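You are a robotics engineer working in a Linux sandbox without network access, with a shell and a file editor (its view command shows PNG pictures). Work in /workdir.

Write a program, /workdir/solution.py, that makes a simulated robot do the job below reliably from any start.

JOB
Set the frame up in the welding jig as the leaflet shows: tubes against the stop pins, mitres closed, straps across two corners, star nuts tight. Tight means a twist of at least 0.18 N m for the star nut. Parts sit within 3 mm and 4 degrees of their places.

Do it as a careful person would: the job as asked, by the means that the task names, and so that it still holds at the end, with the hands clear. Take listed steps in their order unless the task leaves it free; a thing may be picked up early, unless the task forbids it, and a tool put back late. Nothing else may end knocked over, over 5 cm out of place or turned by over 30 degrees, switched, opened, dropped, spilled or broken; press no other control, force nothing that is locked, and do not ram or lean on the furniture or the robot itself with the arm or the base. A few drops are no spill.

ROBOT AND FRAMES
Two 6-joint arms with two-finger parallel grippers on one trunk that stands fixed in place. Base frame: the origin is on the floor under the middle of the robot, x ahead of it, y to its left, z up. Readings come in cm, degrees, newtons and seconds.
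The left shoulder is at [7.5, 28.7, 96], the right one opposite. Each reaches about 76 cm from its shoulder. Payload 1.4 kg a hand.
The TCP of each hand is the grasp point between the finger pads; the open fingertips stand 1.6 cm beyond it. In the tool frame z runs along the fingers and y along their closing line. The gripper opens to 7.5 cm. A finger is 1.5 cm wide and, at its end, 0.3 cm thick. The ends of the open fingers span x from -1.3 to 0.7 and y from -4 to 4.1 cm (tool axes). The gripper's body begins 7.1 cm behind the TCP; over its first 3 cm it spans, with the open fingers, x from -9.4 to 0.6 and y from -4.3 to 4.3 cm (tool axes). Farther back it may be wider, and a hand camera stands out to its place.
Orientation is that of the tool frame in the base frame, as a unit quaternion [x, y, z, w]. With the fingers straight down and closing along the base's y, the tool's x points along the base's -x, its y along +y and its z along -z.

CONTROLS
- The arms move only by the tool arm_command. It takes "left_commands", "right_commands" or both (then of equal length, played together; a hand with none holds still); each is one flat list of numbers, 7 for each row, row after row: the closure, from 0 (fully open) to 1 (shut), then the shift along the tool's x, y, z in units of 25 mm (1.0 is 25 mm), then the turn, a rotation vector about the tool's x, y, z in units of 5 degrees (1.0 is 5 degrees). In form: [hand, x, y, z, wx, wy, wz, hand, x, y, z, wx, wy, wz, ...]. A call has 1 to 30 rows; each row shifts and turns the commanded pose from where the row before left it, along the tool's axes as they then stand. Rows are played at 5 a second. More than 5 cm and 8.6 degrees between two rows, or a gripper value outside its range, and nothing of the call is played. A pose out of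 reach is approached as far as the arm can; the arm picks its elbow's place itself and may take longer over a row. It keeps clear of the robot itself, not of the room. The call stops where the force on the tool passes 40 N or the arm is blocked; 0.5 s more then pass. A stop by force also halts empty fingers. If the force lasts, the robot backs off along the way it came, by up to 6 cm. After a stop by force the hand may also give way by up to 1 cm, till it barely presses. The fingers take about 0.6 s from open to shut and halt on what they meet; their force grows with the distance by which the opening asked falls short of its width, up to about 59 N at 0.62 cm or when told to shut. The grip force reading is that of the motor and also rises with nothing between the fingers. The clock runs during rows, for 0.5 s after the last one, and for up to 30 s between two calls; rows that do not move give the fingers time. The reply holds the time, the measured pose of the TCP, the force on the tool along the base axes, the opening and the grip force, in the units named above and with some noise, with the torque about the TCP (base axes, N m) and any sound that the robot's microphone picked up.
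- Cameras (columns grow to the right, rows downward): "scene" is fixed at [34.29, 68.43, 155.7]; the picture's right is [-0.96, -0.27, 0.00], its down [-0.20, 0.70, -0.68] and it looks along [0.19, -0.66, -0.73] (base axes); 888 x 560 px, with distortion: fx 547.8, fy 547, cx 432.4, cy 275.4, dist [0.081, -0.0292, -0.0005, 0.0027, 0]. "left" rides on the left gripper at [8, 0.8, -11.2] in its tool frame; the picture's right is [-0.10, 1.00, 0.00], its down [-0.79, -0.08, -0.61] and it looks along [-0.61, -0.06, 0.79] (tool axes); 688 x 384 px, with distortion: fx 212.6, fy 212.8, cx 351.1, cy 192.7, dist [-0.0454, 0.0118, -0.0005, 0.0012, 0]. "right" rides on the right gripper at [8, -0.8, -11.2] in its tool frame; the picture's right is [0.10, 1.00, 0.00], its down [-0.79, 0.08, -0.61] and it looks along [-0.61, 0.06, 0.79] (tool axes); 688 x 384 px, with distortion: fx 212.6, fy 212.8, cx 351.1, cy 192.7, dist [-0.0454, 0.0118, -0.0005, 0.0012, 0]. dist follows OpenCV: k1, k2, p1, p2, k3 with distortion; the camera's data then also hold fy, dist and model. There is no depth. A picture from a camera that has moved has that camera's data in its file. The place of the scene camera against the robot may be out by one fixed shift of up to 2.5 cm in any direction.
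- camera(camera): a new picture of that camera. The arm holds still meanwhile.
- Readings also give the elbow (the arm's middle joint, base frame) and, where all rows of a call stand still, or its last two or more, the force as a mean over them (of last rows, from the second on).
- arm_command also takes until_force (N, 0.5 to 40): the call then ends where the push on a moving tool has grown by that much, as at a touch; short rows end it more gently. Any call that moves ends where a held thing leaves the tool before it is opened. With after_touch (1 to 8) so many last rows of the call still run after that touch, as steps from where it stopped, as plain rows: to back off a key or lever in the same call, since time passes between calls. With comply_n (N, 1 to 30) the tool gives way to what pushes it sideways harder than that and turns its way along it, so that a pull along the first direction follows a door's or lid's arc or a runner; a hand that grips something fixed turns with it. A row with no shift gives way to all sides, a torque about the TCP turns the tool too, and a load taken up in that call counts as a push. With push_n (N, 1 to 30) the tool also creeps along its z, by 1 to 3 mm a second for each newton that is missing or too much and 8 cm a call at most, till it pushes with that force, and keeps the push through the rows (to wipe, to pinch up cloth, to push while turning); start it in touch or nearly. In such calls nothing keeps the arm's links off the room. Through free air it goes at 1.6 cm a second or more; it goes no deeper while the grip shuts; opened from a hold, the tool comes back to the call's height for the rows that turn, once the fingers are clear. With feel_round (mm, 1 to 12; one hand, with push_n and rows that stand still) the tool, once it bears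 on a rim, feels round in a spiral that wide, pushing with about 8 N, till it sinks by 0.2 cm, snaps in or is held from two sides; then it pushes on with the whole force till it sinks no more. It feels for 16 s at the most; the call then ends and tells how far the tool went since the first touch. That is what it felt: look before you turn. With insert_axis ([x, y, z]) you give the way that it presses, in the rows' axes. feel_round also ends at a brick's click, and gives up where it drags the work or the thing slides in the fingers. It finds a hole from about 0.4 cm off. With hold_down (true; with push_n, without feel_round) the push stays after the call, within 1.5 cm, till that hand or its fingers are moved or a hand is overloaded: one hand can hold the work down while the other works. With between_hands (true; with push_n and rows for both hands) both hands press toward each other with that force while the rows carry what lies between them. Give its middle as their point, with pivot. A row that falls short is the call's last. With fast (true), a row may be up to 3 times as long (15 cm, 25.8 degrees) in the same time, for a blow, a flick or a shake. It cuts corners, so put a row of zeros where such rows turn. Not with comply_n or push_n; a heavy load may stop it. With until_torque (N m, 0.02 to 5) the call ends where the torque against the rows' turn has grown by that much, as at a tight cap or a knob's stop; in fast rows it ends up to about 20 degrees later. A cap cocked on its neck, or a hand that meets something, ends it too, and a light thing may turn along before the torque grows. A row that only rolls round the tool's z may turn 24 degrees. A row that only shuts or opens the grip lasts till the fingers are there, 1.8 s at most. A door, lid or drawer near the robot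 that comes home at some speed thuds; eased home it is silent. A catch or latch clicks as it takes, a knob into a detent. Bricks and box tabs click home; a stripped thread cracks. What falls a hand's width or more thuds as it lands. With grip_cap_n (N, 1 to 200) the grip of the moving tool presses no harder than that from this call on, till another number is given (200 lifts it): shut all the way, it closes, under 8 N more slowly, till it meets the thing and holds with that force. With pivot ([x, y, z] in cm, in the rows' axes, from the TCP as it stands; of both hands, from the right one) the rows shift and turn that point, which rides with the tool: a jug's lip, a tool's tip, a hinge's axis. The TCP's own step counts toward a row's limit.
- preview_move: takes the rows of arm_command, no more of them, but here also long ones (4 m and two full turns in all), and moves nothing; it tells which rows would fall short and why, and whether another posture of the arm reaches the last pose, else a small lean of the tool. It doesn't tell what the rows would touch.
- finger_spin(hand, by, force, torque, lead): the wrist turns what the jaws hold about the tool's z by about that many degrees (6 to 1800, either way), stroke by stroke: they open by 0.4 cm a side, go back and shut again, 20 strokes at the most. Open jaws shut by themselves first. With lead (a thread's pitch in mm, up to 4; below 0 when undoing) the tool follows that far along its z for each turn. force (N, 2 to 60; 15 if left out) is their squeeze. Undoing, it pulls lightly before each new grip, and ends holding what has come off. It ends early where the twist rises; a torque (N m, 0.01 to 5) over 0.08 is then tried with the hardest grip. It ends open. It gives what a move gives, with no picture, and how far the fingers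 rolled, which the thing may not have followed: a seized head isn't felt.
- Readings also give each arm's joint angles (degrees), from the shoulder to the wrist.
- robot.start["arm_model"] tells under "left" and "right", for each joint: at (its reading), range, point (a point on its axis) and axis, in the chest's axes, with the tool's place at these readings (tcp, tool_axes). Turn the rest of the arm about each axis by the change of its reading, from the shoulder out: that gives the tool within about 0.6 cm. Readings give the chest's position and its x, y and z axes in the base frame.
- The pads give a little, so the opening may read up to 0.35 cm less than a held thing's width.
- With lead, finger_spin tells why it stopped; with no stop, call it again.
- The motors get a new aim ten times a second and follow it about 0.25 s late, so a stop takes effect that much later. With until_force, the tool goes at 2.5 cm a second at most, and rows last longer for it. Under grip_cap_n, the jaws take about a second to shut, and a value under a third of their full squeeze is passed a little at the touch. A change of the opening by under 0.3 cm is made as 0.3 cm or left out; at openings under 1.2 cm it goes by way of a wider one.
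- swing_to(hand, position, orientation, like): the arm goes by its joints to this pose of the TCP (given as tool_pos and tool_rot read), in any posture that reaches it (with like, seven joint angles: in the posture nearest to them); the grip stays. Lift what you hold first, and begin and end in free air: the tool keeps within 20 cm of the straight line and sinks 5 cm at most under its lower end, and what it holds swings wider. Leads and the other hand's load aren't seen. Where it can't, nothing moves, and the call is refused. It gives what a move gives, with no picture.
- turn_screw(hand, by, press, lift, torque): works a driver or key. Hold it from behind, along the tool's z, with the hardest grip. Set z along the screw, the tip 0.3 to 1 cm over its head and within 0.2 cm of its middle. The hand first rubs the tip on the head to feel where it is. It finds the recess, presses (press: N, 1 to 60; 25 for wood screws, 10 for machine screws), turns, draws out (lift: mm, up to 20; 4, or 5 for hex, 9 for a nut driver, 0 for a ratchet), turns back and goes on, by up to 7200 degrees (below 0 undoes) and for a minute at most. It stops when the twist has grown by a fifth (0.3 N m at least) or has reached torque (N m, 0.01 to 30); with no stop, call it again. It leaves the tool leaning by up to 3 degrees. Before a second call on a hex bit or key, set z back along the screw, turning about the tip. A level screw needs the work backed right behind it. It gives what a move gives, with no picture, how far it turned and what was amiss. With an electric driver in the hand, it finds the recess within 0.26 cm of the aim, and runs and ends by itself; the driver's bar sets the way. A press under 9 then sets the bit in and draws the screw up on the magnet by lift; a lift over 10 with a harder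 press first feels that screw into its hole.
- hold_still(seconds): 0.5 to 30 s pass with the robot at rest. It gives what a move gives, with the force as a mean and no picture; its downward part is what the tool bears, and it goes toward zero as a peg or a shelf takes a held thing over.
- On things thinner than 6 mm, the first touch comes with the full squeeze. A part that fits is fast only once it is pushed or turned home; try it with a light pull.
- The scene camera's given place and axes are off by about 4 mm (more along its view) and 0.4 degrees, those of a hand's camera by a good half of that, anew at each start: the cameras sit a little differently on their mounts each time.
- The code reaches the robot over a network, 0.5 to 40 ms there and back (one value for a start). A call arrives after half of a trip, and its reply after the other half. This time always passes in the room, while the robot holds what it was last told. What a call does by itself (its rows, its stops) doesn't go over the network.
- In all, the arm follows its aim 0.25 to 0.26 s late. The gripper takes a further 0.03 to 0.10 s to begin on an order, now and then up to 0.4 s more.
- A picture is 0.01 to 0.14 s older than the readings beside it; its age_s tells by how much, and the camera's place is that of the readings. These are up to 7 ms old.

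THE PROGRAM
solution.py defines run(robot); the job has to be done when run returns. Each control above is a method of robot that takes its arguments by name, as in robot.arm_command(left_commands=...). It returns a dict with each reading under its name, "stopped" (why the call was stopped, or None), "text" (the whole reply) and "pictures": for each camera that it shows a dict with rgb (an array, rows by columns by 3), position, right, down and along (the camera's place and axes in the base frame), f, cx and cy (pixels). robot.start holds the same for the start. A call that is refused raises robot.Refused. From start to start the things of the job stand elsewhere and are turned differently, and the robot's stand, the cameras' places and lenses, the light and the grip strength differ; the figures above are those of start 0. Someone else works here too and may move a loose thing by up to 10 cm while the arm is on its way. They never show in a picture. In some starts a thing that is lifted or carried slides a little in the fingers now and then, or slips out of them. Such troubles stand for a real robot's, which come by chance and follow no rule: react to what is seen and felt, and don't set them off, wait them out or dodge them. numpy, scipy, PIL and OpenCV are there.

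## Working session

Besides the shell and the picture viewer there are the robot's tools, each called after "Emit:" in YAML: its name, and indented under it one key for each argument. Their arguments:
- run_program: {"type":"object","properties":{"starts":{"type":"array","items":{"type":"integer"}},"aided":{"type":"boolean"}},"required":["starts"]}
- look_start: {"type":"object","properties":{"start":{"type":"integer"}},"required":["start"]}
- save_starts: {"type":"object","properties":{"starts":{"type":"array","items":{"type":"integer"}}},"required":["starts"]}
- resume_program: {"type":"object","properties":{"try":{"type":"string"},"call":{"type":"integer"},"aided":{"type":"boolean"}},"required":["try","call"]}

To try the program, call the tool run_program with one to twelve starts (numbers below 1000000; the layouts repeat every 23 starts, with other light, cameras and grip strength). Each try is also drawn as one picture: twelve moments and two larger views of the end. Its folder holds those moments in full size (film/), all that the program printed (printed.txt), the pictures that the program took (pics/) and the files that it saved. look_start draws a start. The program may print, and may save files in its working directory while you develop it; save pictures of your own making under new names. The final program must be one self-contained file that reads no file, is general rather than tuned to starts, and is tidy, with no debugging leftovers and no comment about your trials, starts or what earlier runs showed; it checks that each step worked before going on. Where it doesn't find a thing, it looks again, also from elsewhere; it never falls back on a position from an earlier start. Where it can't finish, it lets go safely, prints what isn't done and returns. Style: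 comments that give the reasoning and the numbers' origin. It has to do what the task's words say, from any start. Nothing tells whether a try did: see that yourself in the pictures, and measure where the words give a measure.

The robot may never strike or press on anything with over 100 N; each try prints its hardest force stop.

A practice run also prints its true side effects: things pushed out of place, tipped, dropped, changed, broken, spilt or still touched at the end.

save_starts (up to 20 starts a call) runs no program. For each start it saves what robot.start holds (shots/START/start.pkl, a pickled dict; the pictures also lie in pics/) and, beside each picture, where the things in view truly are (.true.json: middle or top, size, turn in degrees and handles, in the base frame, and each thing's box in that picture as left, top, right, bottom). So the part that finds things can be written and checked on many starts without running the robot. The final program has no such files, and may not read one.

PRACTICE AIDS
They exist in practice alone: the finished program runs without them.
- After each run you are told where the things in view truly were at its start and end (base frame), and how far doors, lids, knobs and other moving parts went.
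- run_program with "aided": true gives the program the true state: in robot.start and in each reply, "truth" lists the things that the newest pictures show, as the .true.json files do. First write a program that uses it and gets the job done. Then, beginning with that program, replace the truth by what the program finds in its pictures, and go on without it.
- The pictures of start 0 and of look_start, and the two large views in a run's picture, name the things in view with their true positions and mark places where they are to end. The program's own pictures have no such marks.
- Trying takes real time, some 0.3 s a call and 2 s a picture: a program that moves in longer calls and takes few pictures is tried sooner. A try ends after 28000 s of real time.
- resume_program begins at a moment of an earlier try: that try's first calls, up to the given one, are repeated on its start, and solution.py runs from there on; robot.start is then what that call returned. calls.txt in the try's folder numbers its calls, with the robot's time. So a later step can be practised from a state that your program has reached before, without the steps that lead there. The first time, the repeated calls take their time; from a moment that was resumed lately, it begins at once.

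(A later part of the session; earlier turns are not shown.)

View /tmp/m0.png

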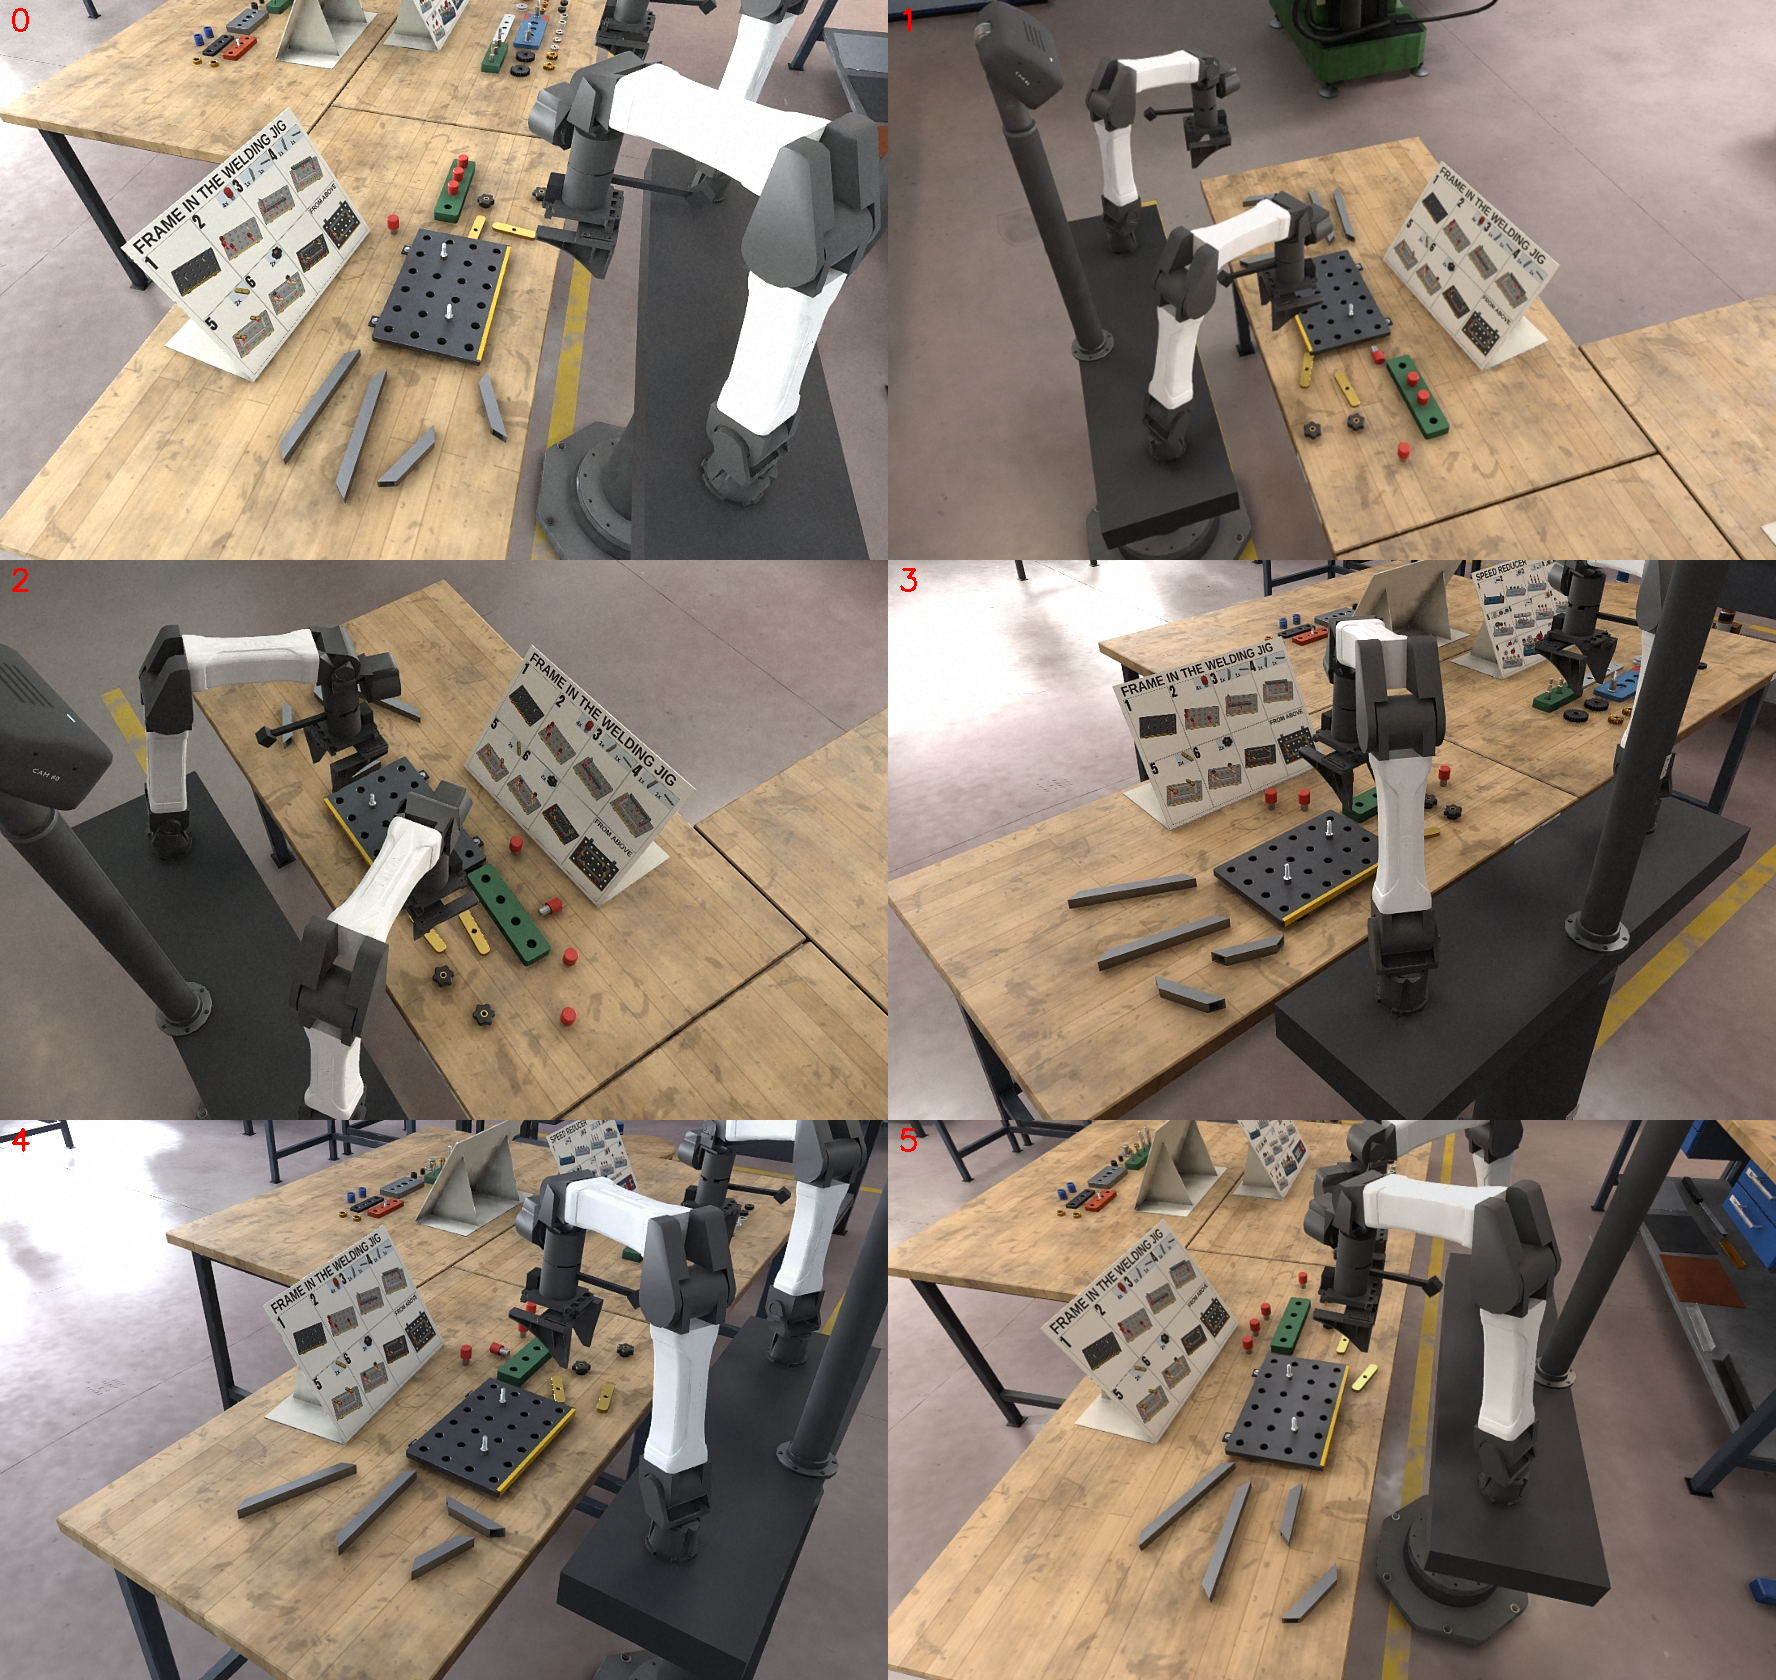

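View /tmp/m1.png

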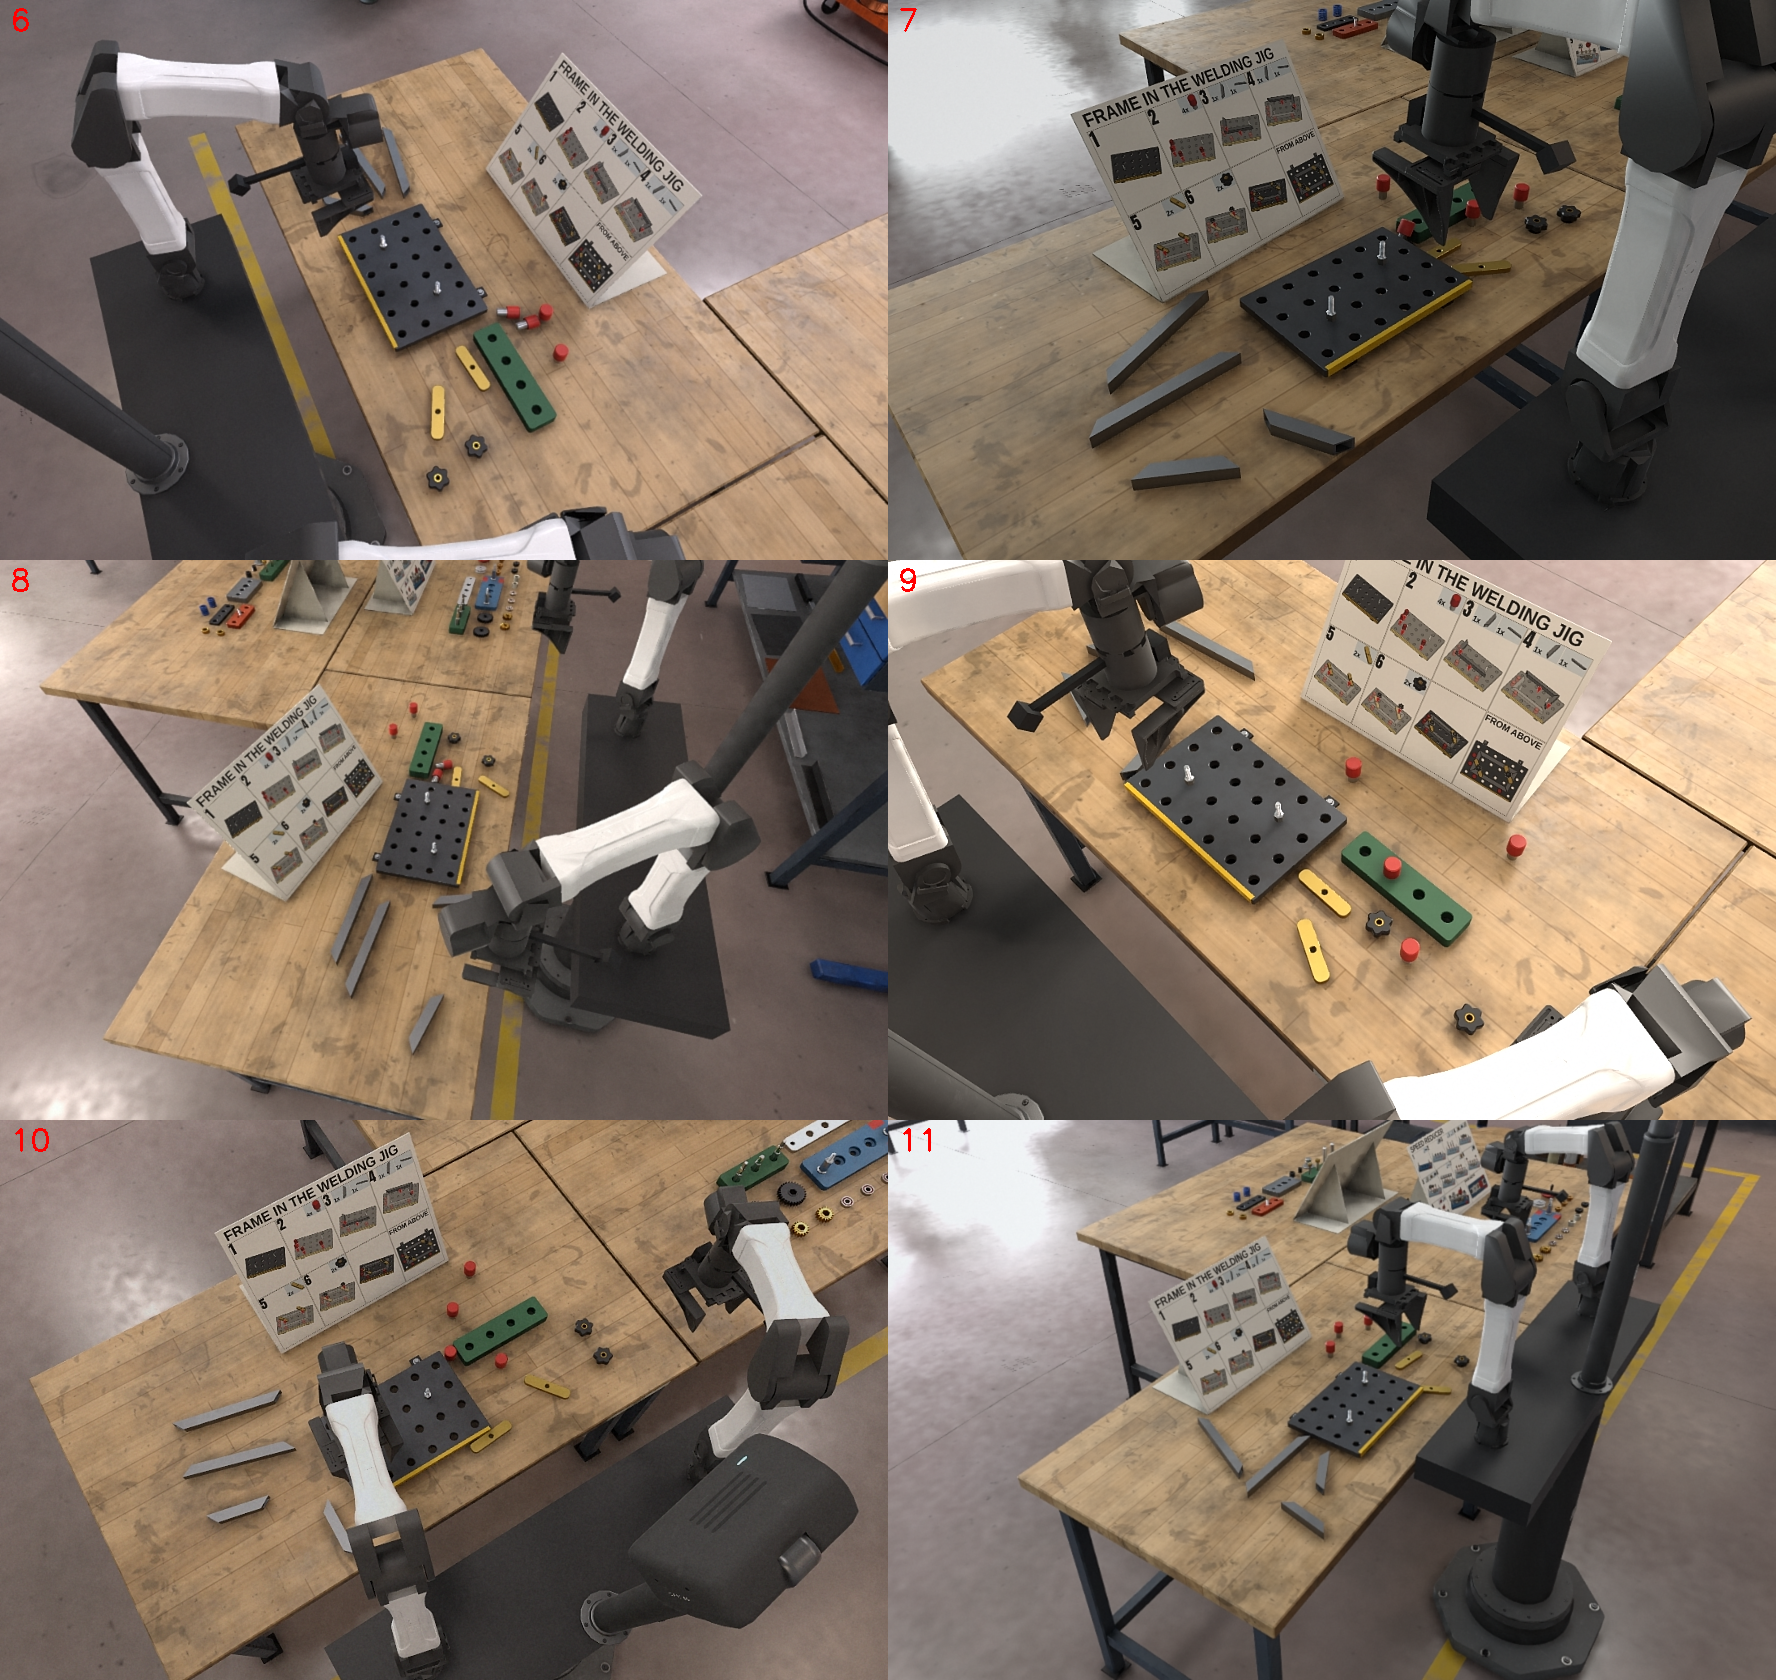

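```bash
cd /workdir; cat > /tmp/tab.py <<'E'
import json,pickle,numpy as np
for i in range(24):
    T={}
    for c in ('scene','left','right'):
        for t in json.load(open(f'shots/{i}/pics/000_{c}.true.json'))['things']:
            T[(t['name'],tuple(t['centre']))]=t
    s=pickle.load(open(f'shots/{i}/start.pkl','rb'))
    p=s['pictures']['scene']
    print('==',i,'cam',p['position'],'f',p['f'],'L',s['left_tool_pos'],'R',s['right_tool_pos'],'chest',s['chest position'], 'fh',s['pictures']['left']['f'])
    by={}
    for (n,c),t in T.items():
        by.setdefault(n,[]).append(f"({c[0]:.0f},{c[1]:.0f},{c[2]:.1f} y{t['yaw']:.0f}"+(f" t{t['tilt']}" if t['tilt'] else '')+")")
    print('   '+' | '.join(n.split()[0][0]+n.split()[-1]+' '+''.join(v) for n,v in by.items()))
E
python3 /tmp/tab.py; grep -ho '"size": [^]]*]' shots/*/pics/*.true.json | sort | uniq -c
```

```text
== 0 cam [ 34.29  68.43 155.7 ] f 547.8 L [26.02, 8.03, 101.15] R [24.07, -48.87, 101.16] chest [-0.03, -0.01, 96.01] fh 212.6
   rpin (67,-14,76.2 y-127)(57,-28,76.7 y-88)(57,-34,76.7 y-88)(57,-39,76.7 y-88) | ltube (65,29,75.0 y-100)(57,32,75.0 y-87) | stube (48,35,75.0 y63)(38,22,75.0 y-64) | cstrap (41,-21,74.5 y174)(49,-19,74.5 y-93) | snut (38,-35,75.0 y10)(49,-29,75.0 y119)
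== 1 cam [   7.91 -115.34  209.13] f 751.2 L [27.33, 45.1, 98.14] R [30.82, -12.91, 98.42] chest [0.0, 0.0, 96.0] fh 212.6
   rpin (56,-14,75.2 y-1 t90)(60,-25,76.7 y-89)(60,-30,76.7 y-89)(51,-40,76.2 y140) | ltube (65,36,75.0 y82)(59,37,75.0 y-94) | stube (46,49,75.0 y-7)(39,25,75.0 y-178) | cstrap (39,-12,74.5 y-115)(46,-20,74.5 y-85) | snut (35,-29,75.0 y136)(45,-30,75.0 y123) | sholder (60,-27,75.2 y-89)
== 2 cam [  5.   -56.16 201.48] f 749.9 L [33.91, 20.18, 98.4] R [31.0, -11.32, 98.38] chest [-0.0, 0.01, 96.0] fh 212.6
   rpin (62,-0,76.2 y4)(60,-14,75.2 y85 t90)(56,-25,76.2 y24)(49,-33,76.2 y-124) | ltube (60,48,75.0 y-62)(51,49,75.0 y96) | stube (40,53,75.0 y-117)(45,33,75.0 y3) | cstrap (38,-6,74.5 y94)(45,-10,74.5 y-97) | snut (37,-25,75.0 y-89)(35,-15,75.0 y-140) | sholder (53,-11,75.2 y-93)
== 3 cam [-39.04  84.92 159.68] f 751.2 L [31.05, 11.74, 98.43] R [27.01, -45.28, 101.6] chest [-0.0, -0.0, 96.0] fh 212.6
   rpin (68,2,76.2 y-4)(62,-3,76.2 y129)(49,-32,76.2 y79) | ltube (62,38,75.0 y-117)(47,42,75.0 y-105) | stube (34,46,75.0 y24)(36,33,75.0 y67) | cstrap (40,-13,74.5 y-112)(46,-14,74.5 y-83) | snut (40,-24,75.0 y-116)(46,-23,75.0 y-90) | sholder (54,-18,75.2 y-90)
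== 4 cam [-10.69 110.69 162.68] f 751.2 L [29.8, 14.74, 102.18] R [26.05, -46.54, 98.08] chest [-0.01, -0.0, 95.99] fh 212.6
   rpin (65,-9,76.2 y59)(61,-17,75.2 y-94 t90)(60,-27,76.2 y-123)(63,-35,76.2 y156) | ltube (67,43,75.0 y-113)(52,39,75.0 y-88) | stube (37,42,75.0 y-109)(37,32,75.0 y-5) | cstrap (34,-14,74.5 y-75)(43,-11,74.5 y-57) | snut (38,-33,75.0 y-130)(43,-20,75.0 y94)
== 5 cam [ 23.61  81.41 153.51] f 497.5 L [31.32, 11.09, 98.47] R [31.64, -11.1, 98.34] chest [0.01, -0.01, 96.01] fh 212.6
   rpin (61,-6,76.2 y154)(62,-13,76.2 y-83)(61,-20,76.2 y123)(55,-37,76.2 y-38) | ltube (59,37,75.0 y-117)(50,42,75.0 y-89) | stube (32,49,75.0 y58)(40,35,75.0 y-87) | cstrap (32,-3,74.5 y-110)(39,-15,74.5 y-94) | snut (46,-32,75.0 y-121)(44,-21,75.0 y-6) | sholder (54,-18,75.2 y-90)
== 6 cam [ 20.85 -38.87 173.5 ] f 573.7 L [30.76, 24.72, 98.37] R [29.67, -40.34, 98.07] chest [-0.02, -0.02, 96.03] fh 212.6
   rpin (60,4,75.2 y-117 t90)(62,-0,75.2 y83 t90)(65,-0,76.2 y-84)(63,-9,76.2 y169) | ltube (57,51,75.0 y-101)(49,53,75.0 y-86) | stube (39,56,75.0 y25)(41,43,75.0 y138) | cstrap (38,-8,74.5 y-118)(48,-3,74.5 y-86) | snut (33,-18,75.0 y-44)(41,-17,75.0 y-98) | lwheel (48,-72,74.8 y-90)
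== 7 cam [ -9.3   77.61 142.6 ] f 710.9 L [30.34, 24.61, 101.0] R [29.77, -41.0, 98.03] chest [0.02, -0.02, 96.01] fh 212.6
   rpin (58,4,76.2 y-141 t35)(70,-4,76.2 y-48)(54,-10,76.2 y-91)(52,-20,76.2 y-54) | ltube (63,48,75.0 y-69)(53,53,75.0 y-90) | stube (40,57,75.0 y-123)(36,44,75.0 y27) | cstrap (44,0,74.5 y58)(51,2,74.5 y-90) | snut (44,-23,75.0 y-139)(45,-16,75.0 y-47) | lwheel (52,-72,74.8 y-90)
== 8 cam [ 35.81  74.16 168.5 ] f 465.6 L [26.52, 45.86, 98.19] R [26.03, -46.96, 98.61] chest [0.01, -0.01, 96.01] fh 212.6
   rpin (53,-13,75.2 y174 t90)(52,-18,75.2 y-65 t90)(69,-27,76.2 y-146)(66,-38,76.2 y124) | ltube (63,32,75.0 y-93)(58,38,75.0 y-95) | stube (42,50,75.0 y-107)(40,24,75.0 y-164) | cstrap (38,-13,74.5 y-31)(48,-13,74.5 y-85) | snut (40,-22,75.0 y78)(52,-29,75.0 y121)
== 9 cam [  7.43 -35.11 171.93] f 751.2 L [32.51, 22.08, 101.01] R [29.56, -40.34, 98.03] chest [0.01, -0.01, 96.0] fh 212.6
   rpin (63,11,76.2 y-65)(54,-6,76.7 y-90)(46,-16,76.2 y-108)(69,-16,76.2 y-55) | ltube (66,50,75.0 y-81)(54,54,75.0 y-74) | stube (43,56,75.0 y-108)(43,38,75.0 y-166) | cstrap (37,-5,74.5 y-118)(45,-0,74.5 y-91) | snut (46,-10,75.0 y29)(44,-27,75.0 y49) | lwheel (48,-72,74.8 y-90) | sholder (54,-8,75.2 y-90)
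== 10 cam [  1.83  29.37 219.1 ] f 751.2 L [36.19, 21.69, 98.38] R [27.89, -44.11, 98.05] chest [0.01, -0.0, 96.01] fh 212.6
   rpin (54,-6,76.2 y-158)(62,-12,76.2 y108)(47,-14,76.2 y-56)(69,-20,76.2 y-103) | ltube (67,39,75.0 y77)(57,42,75.0 y-106) | stube (48,46,75.0 y77)(35,32,75.0 y-2) | cstrap (38,-20,74.5 y-145)(35,-4,74.5 y-86) | snut (37,-33,75.0 y53)(45,-33,75.0 y-165) | sholder (54,-18,75.2 y-90)
== 11 cam [-30.69 146.4  186.92] f 751.2 L [27.74, 28.27, 103.34] R [30.69, -37.89, 98.23] chest [-0.01, 0.0, 95.99] fh 212.6
   rpin (59,9,76.2 y171)(63,0,76.2 y-164)(48,-6,76.7 y-90)(58,-8,76.2 y-78) | ltube (60,54,75.0 y155)(45,52,75.0 y-92) | stube (31,62,75.0 y170)(36,49,75.0 y-62) | cstrap (30,8,74.5 y27)(41,0,74.5 y-99) | snut (29,-6,75.0 y-148)(42,-11,75.0 y4) | lwheel (42,-67,74.8 y-90) | lshaft (52,-68,78.3 y-90)
== 12 cam [  7.39 105.2  166.67] f 751.2 L [28.07, 18.06, 102.3] R [27.46, -44.16, 97.98] chest [0.0, -0.01, 95.98] fh 212.6
   rpin (59,0,76.2 y118)(63,-5,76.2 y-112)(63,-11,76.2 y98)(66,-24,76.2 y144) | ltube (65,35,75.0 y-70)(53,40,75.0 y-95) | stube (39,46,75.0 y15)(39,35,75.0 y-77) | cstrap (32,-11,74.5 y-71)(38,-10,74.5 y-96) | snut (46,-8,75.0 y-19)(35,-21,75.0 y-72) | sholder (54,-18,75.2 y-90)
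== 13 cam [  7.99  76.68 145.36] f 588.9 L [30.24, 13.75, 100.67] R [30.85, -12.88, 100.53] chest [0.0, 0.01, 96.0] fh 212.6
   rpin (49,-7,75.2 y106 t90)(58,-11,76.7 y-74)(59,-16,76.7 y-74)(67,-28,76.2 y-1) | ltube (63,37,75.0 y132)(51,42,75.0 y-90) | stube (43,47,75.0 y-92)(38,38,75.0 y8) | cstrap (32,-6,74.5 y131)(42,-5,74.5 y-77) | snut (31,-22,75.0 y-110)(42,-15,75.0 y-28) | sholder (58,-14,75.2 y-74)
== 14 cam [ 17.65 -42.28 171.86] f 591.8 L [33.4, 20.99, 98.31] R [29.38, -41.5, 98.02] chest [-0.0, -0.01, 96.0] fh 212.6
   rpin (61,1,76.2 y146)(63,-6,76.2 y168)(68,-4,76.2 y150)(56,-26,76.2 y-32) | ltube (56,46,75.0 y-82)(49,50,75.0 y-90) | stube (35,60,75.0 y-22)(39,47,75.0 y-93) | cstrap (37,-1,74.5 y-63)(46,-0,74.5 y-98) | snut (46,-23,75.0 y108)(42,-12,75.0 y-67) | sholder (54,-8,75.2 y-90) | lwheel (48,-72,74.8 y-90)
== 15 cam [-35.1  154.41 174.56] f 751.2 L [30.47, 36.27, 98.32] R [27.1, -1.58, 98.41] chest [-0.0, -0.01, 96.0] fh 212.6
   rpin (60,14,76.2 y-176)(48,-3,76.7 y-92)(48,-8,76.7 y-92)(60,1,76.2 y59) | ltube (61,54,75.0 y-62)(47,59,75.0 y-94) | stube (34,64,75.0 y-95)(31,48,75.0 y-121) | cstrap (30,7,74.5 y54)(40,-2,74.5 y-100) | snut (30,-10,75.0 y83)(39,-13,75.0 y-34) | sholder (48,-6,75.2 y-92)
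== 16 cam [  9.62  67.87 161.79] f 513.4 L [28.32, 17.65, 102.67] R [27.39, -44.81, 101.25] chest [-0.0, -0.0, 95.98] fh 212.6
   rpin (55,-6,76.2 y-58)(59,-14,76.2 y40)(73,-19,76.2 y110)(49,-31,76.2 y-145) | ltube (61,38,75.0 y126)(49,38,75.0 y-94) | stube (39,54,75.0 y122)(36,34,75.0 y31) | cstrap (32,-6,74.5 y-111)(44,-10,74.5 y-59) | snut (34,-27,75.0 y63)(41,-26,75.0 y-111)
== 17 cam [ -7.02 116.41 168.99] f 751.2 L [27.87, 18.4, 101.55] R [29.21, -41.49, 98.05] chest [0.01, 0.01, 96.0] fh 212.6
   rpin (65,-3,76.2 y-36)(59,2,76.2 y3)(61,-19,76.2 y-20)(50,-25,76.2 y-131) | ltube (63,56,75.0 y-147)(49,49,75.0 y-87) | stube (39,61,75.0 y-112)(39,42,75.0 y-6) | cstrap (39,-1,74.5 y-36)(47,2,74.5 y-81) | snut (34,-12,75.0 y-164)(43,-9,75.0 y-104) | lwheel (48,-72,74.8 y-90)
== 18 cam [-32.82 -82.19 219.84] f 751.2 L [29.74, 14.73, 98.37] R [29.87, -14.7, 98.36] chest [0.02, -0.01, 95.98] fh 212.6
   rpin (58,-10,76.7 y-86)(59,-15,76.7 y-86)(40,-25,76.2 y-109)(51,-22,76.2 y-173) | ltube (67,40,75.0 y97)(54,37,75.0 y-78) | stube (44,44,75.0 y63)(39,28,75.0 y157) | cstrap (37,-14,74.5 y13)(48,-13,74.5 y-105) | snut (33,-31,75.0 y171)(43,-37,75.0 y-65) | sholder (59,-18,75.2 y-86)
== 19 cam [  6.76 -40.86 172.44] f 627.9 L [33.72, 20.67, 98.32] R [28.42, -42.62, 97.9] chest [0.01, 0.01, 95.99] fh 212.6
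   rpin (61,6,76.2 y-49)(54,-10,76.7 y-90)(60,-10,76.2 y132)(72,-22,76.2 y-54) | ltube (61,46,75.0 y128)(50,45,75.0 y-92) | stube (38,52,75.0 y26)(42,41,75.0 y40) | cstrap (35,-9,74.5 y-108)(43,-8,74.5 y-91) | snut (39,-20,75.0 y57)(46,-27,75.0 y60) | sholder (54,-13,75.2 y-90)
== 20 cam [-18.67 128.44 187.54] f 751.2 L [31.45, 11.6, 98.41] R [30.54, -12.87, 98.3] chest [-0.01, 0.01, 96.01] fh 212.6
   rpin (54,-6,76.3 y37 t27)(54,-16,76.7 y-90)(54,-21,76.7 y-90)(47,-36,76.2 y-165) | ltube (64,28,75.0 y135)(52,40,75.0 y-94) | stube (45,45,75.0 y-113)(41,33,75.0 y15) | cstrap (35,-11,74.5 y36)(43,-9,74.5 y-82) | snut (37,-29,75.0 y-141)(46,-19,75.0 y93) | sholder (54,-18,75.2 y-90)
== 21 cam [ 15.58 -46.82 170.67] f 751.2 L [29.72, 15.62, 98.37] R [27.1, -44.98, 101.36] chest [0.0, -0.01, 96.01] fh 212.6
   rpin (66,-5,76.2 y-141)(63,-14,76.2 y114)(48,-25,76.2 y62)(63,-34,76.2 y-168) | ltube (63,33,75.0 y-110)(54,42,75.0 y-82) | stube (35,53,75.0 y-108)(43,39,75.0 y11) | cstrap (33,-3,74.5 y-99)(41,-10,74.5 y-94) | snut (32,-16,75.0 y54)(40,-32,75.0 y117)
== 22 cam [  4.13 -60.78 198.73] f 728.9 L [30.66, 13.67, 98.36] R [26.82, -45.93, 98.18] chest [0.0, 0.01, 96.01] fh 212.6
   rpin (50,-10,75.2 y-46 t90)(58,-16,76.7 y-90)(69,-20,76.2 y89)(66,-26,76.2 y-120) | ltube (71,27,75.0 y64)(57,38,75.0 y-71) | stube (41,43,75.0 y-80)(43,30,75.0 y35) | cstrap (42,-8,74.5 y137)(53,-14,74.5 y-92) | snut (56,-33,75.0 y39)(38,-18,75.0 y-4)
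== 23 cam [ 17.74  60.32 157.57] f 572.5 L [26.41, 7.19, 98.37] R [24.24, -49.28, 98.17] chest [0.01, -0.0, 95.98] fh 212.6
   rpin (67,-14,76.2 y-127)(57,-28,76.7 y-88)(57,-34,76.7 y-88)(57,-39,76.7 y-88) | ltube (65,29,75.0 y-100)(57,32,75.0 y-87) | stube (48,35,75.0 y63)(38,22,75.0 y-64) | cstrap (41,-21,74.5 y174)(49,-19,74.5 y-93) | snut (38,-35,75.0 y10)(49,-29,75.0 y119) | sholder (57,-31,75.2 y-88)
      9 "size": [1.3, 1.5, 7.6]
    240 "size": [12.3, 2.0, 2.0]
    477 "size": [2.5, 2.5, 4.4]
     72 "size": [20.8, 5.6, 2.4]
    240 "size": [22.3, 2.0, 2.0]
    240 "size": [3.8, 3.8, 2.1]
     33 "size": [6.0, 6.0, 1.6]
    240 "size": [9.8, 2.2, 1.0]
```

Emit:
look_start:
  start: 9

```text
clock: 0.0
left_tool_pos: [32.51, 22.08, 101.01]
left_tool_rot: [0.003, 1.0, -0.005, 0.0]
left_contact_force: [-0.8, 1.3, 0.3]
left_ft_torque: [0.03, -0.01, -0.01]
left_opening: 7.5
left_gripper_force: 0.0
left_joint angles: [14.1, 10.6, 0.0, 86.1, 83.2, 89.5, 13.8]
left_elbow: [12.6, 28.3, 122.01]
right_tool_pos: [29.56, -40.34, 98.03]
right_tool_rot: [0.002, 1.0, -0.003, -0.007]
right_contact_force: [-0.3, 0.5, 0.9]
right_ft_torque: [0.02, 0.02, 0.01]
right_opening: 7.5
right_gripper_force: 0.1
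right_joint angles: [-20.0, 6.2, 0.0, 98.1, 76.3, 90.6, -19.8]
right_elbow: [10.58, -31.71, 122.2]
chest position: [0.01, -0.01, 96.0]
chest axes: [[1.0, 0.0, 0.0], [0.0, 1.0, 0.0], [0.0, 0.0, 1.0]]
pictures: runs/003_start9/pics/000_scene.png, runs/003_start9/pics/000_right.png, runs/003_start9/pics/000_left.png
```

```bash
cd /workdir; python3 -c "
import cv2,numpy as np
im=cv2.imread('/workdir/shots/9/pics/000_scene.png')
c=im[0:270,400:740]
cv2.imwrite('/tmp/a.png',cv2.resize(c,None,fx=4.5,fy=4.5,interpolation=cv2.INTER_CUBIC))
c=im[140:440,220:620]
cv2.imwrite('/tmp/b.png',cv2.resize(c,None,fx=3.5,fy=3.5,interpolation=cv2.INTER_CUBIC))
"; grep -h -A0 -o '{"name": "[^"]*"' shots/*/pics/*.true.json | sort | uniq -c
```

```text
    119 --
    240 {"name": "corner strap"
     33 {"name": "large gear wheel"
      9 {"name": "long gear shaft"
    240 {"name": "long mitred tube"
    477 {"name": "red stop pin"
    240 {"name": "short mitred tube"
    240 {"name": "star nut"
     72 {"name": "stop pin holder"
```

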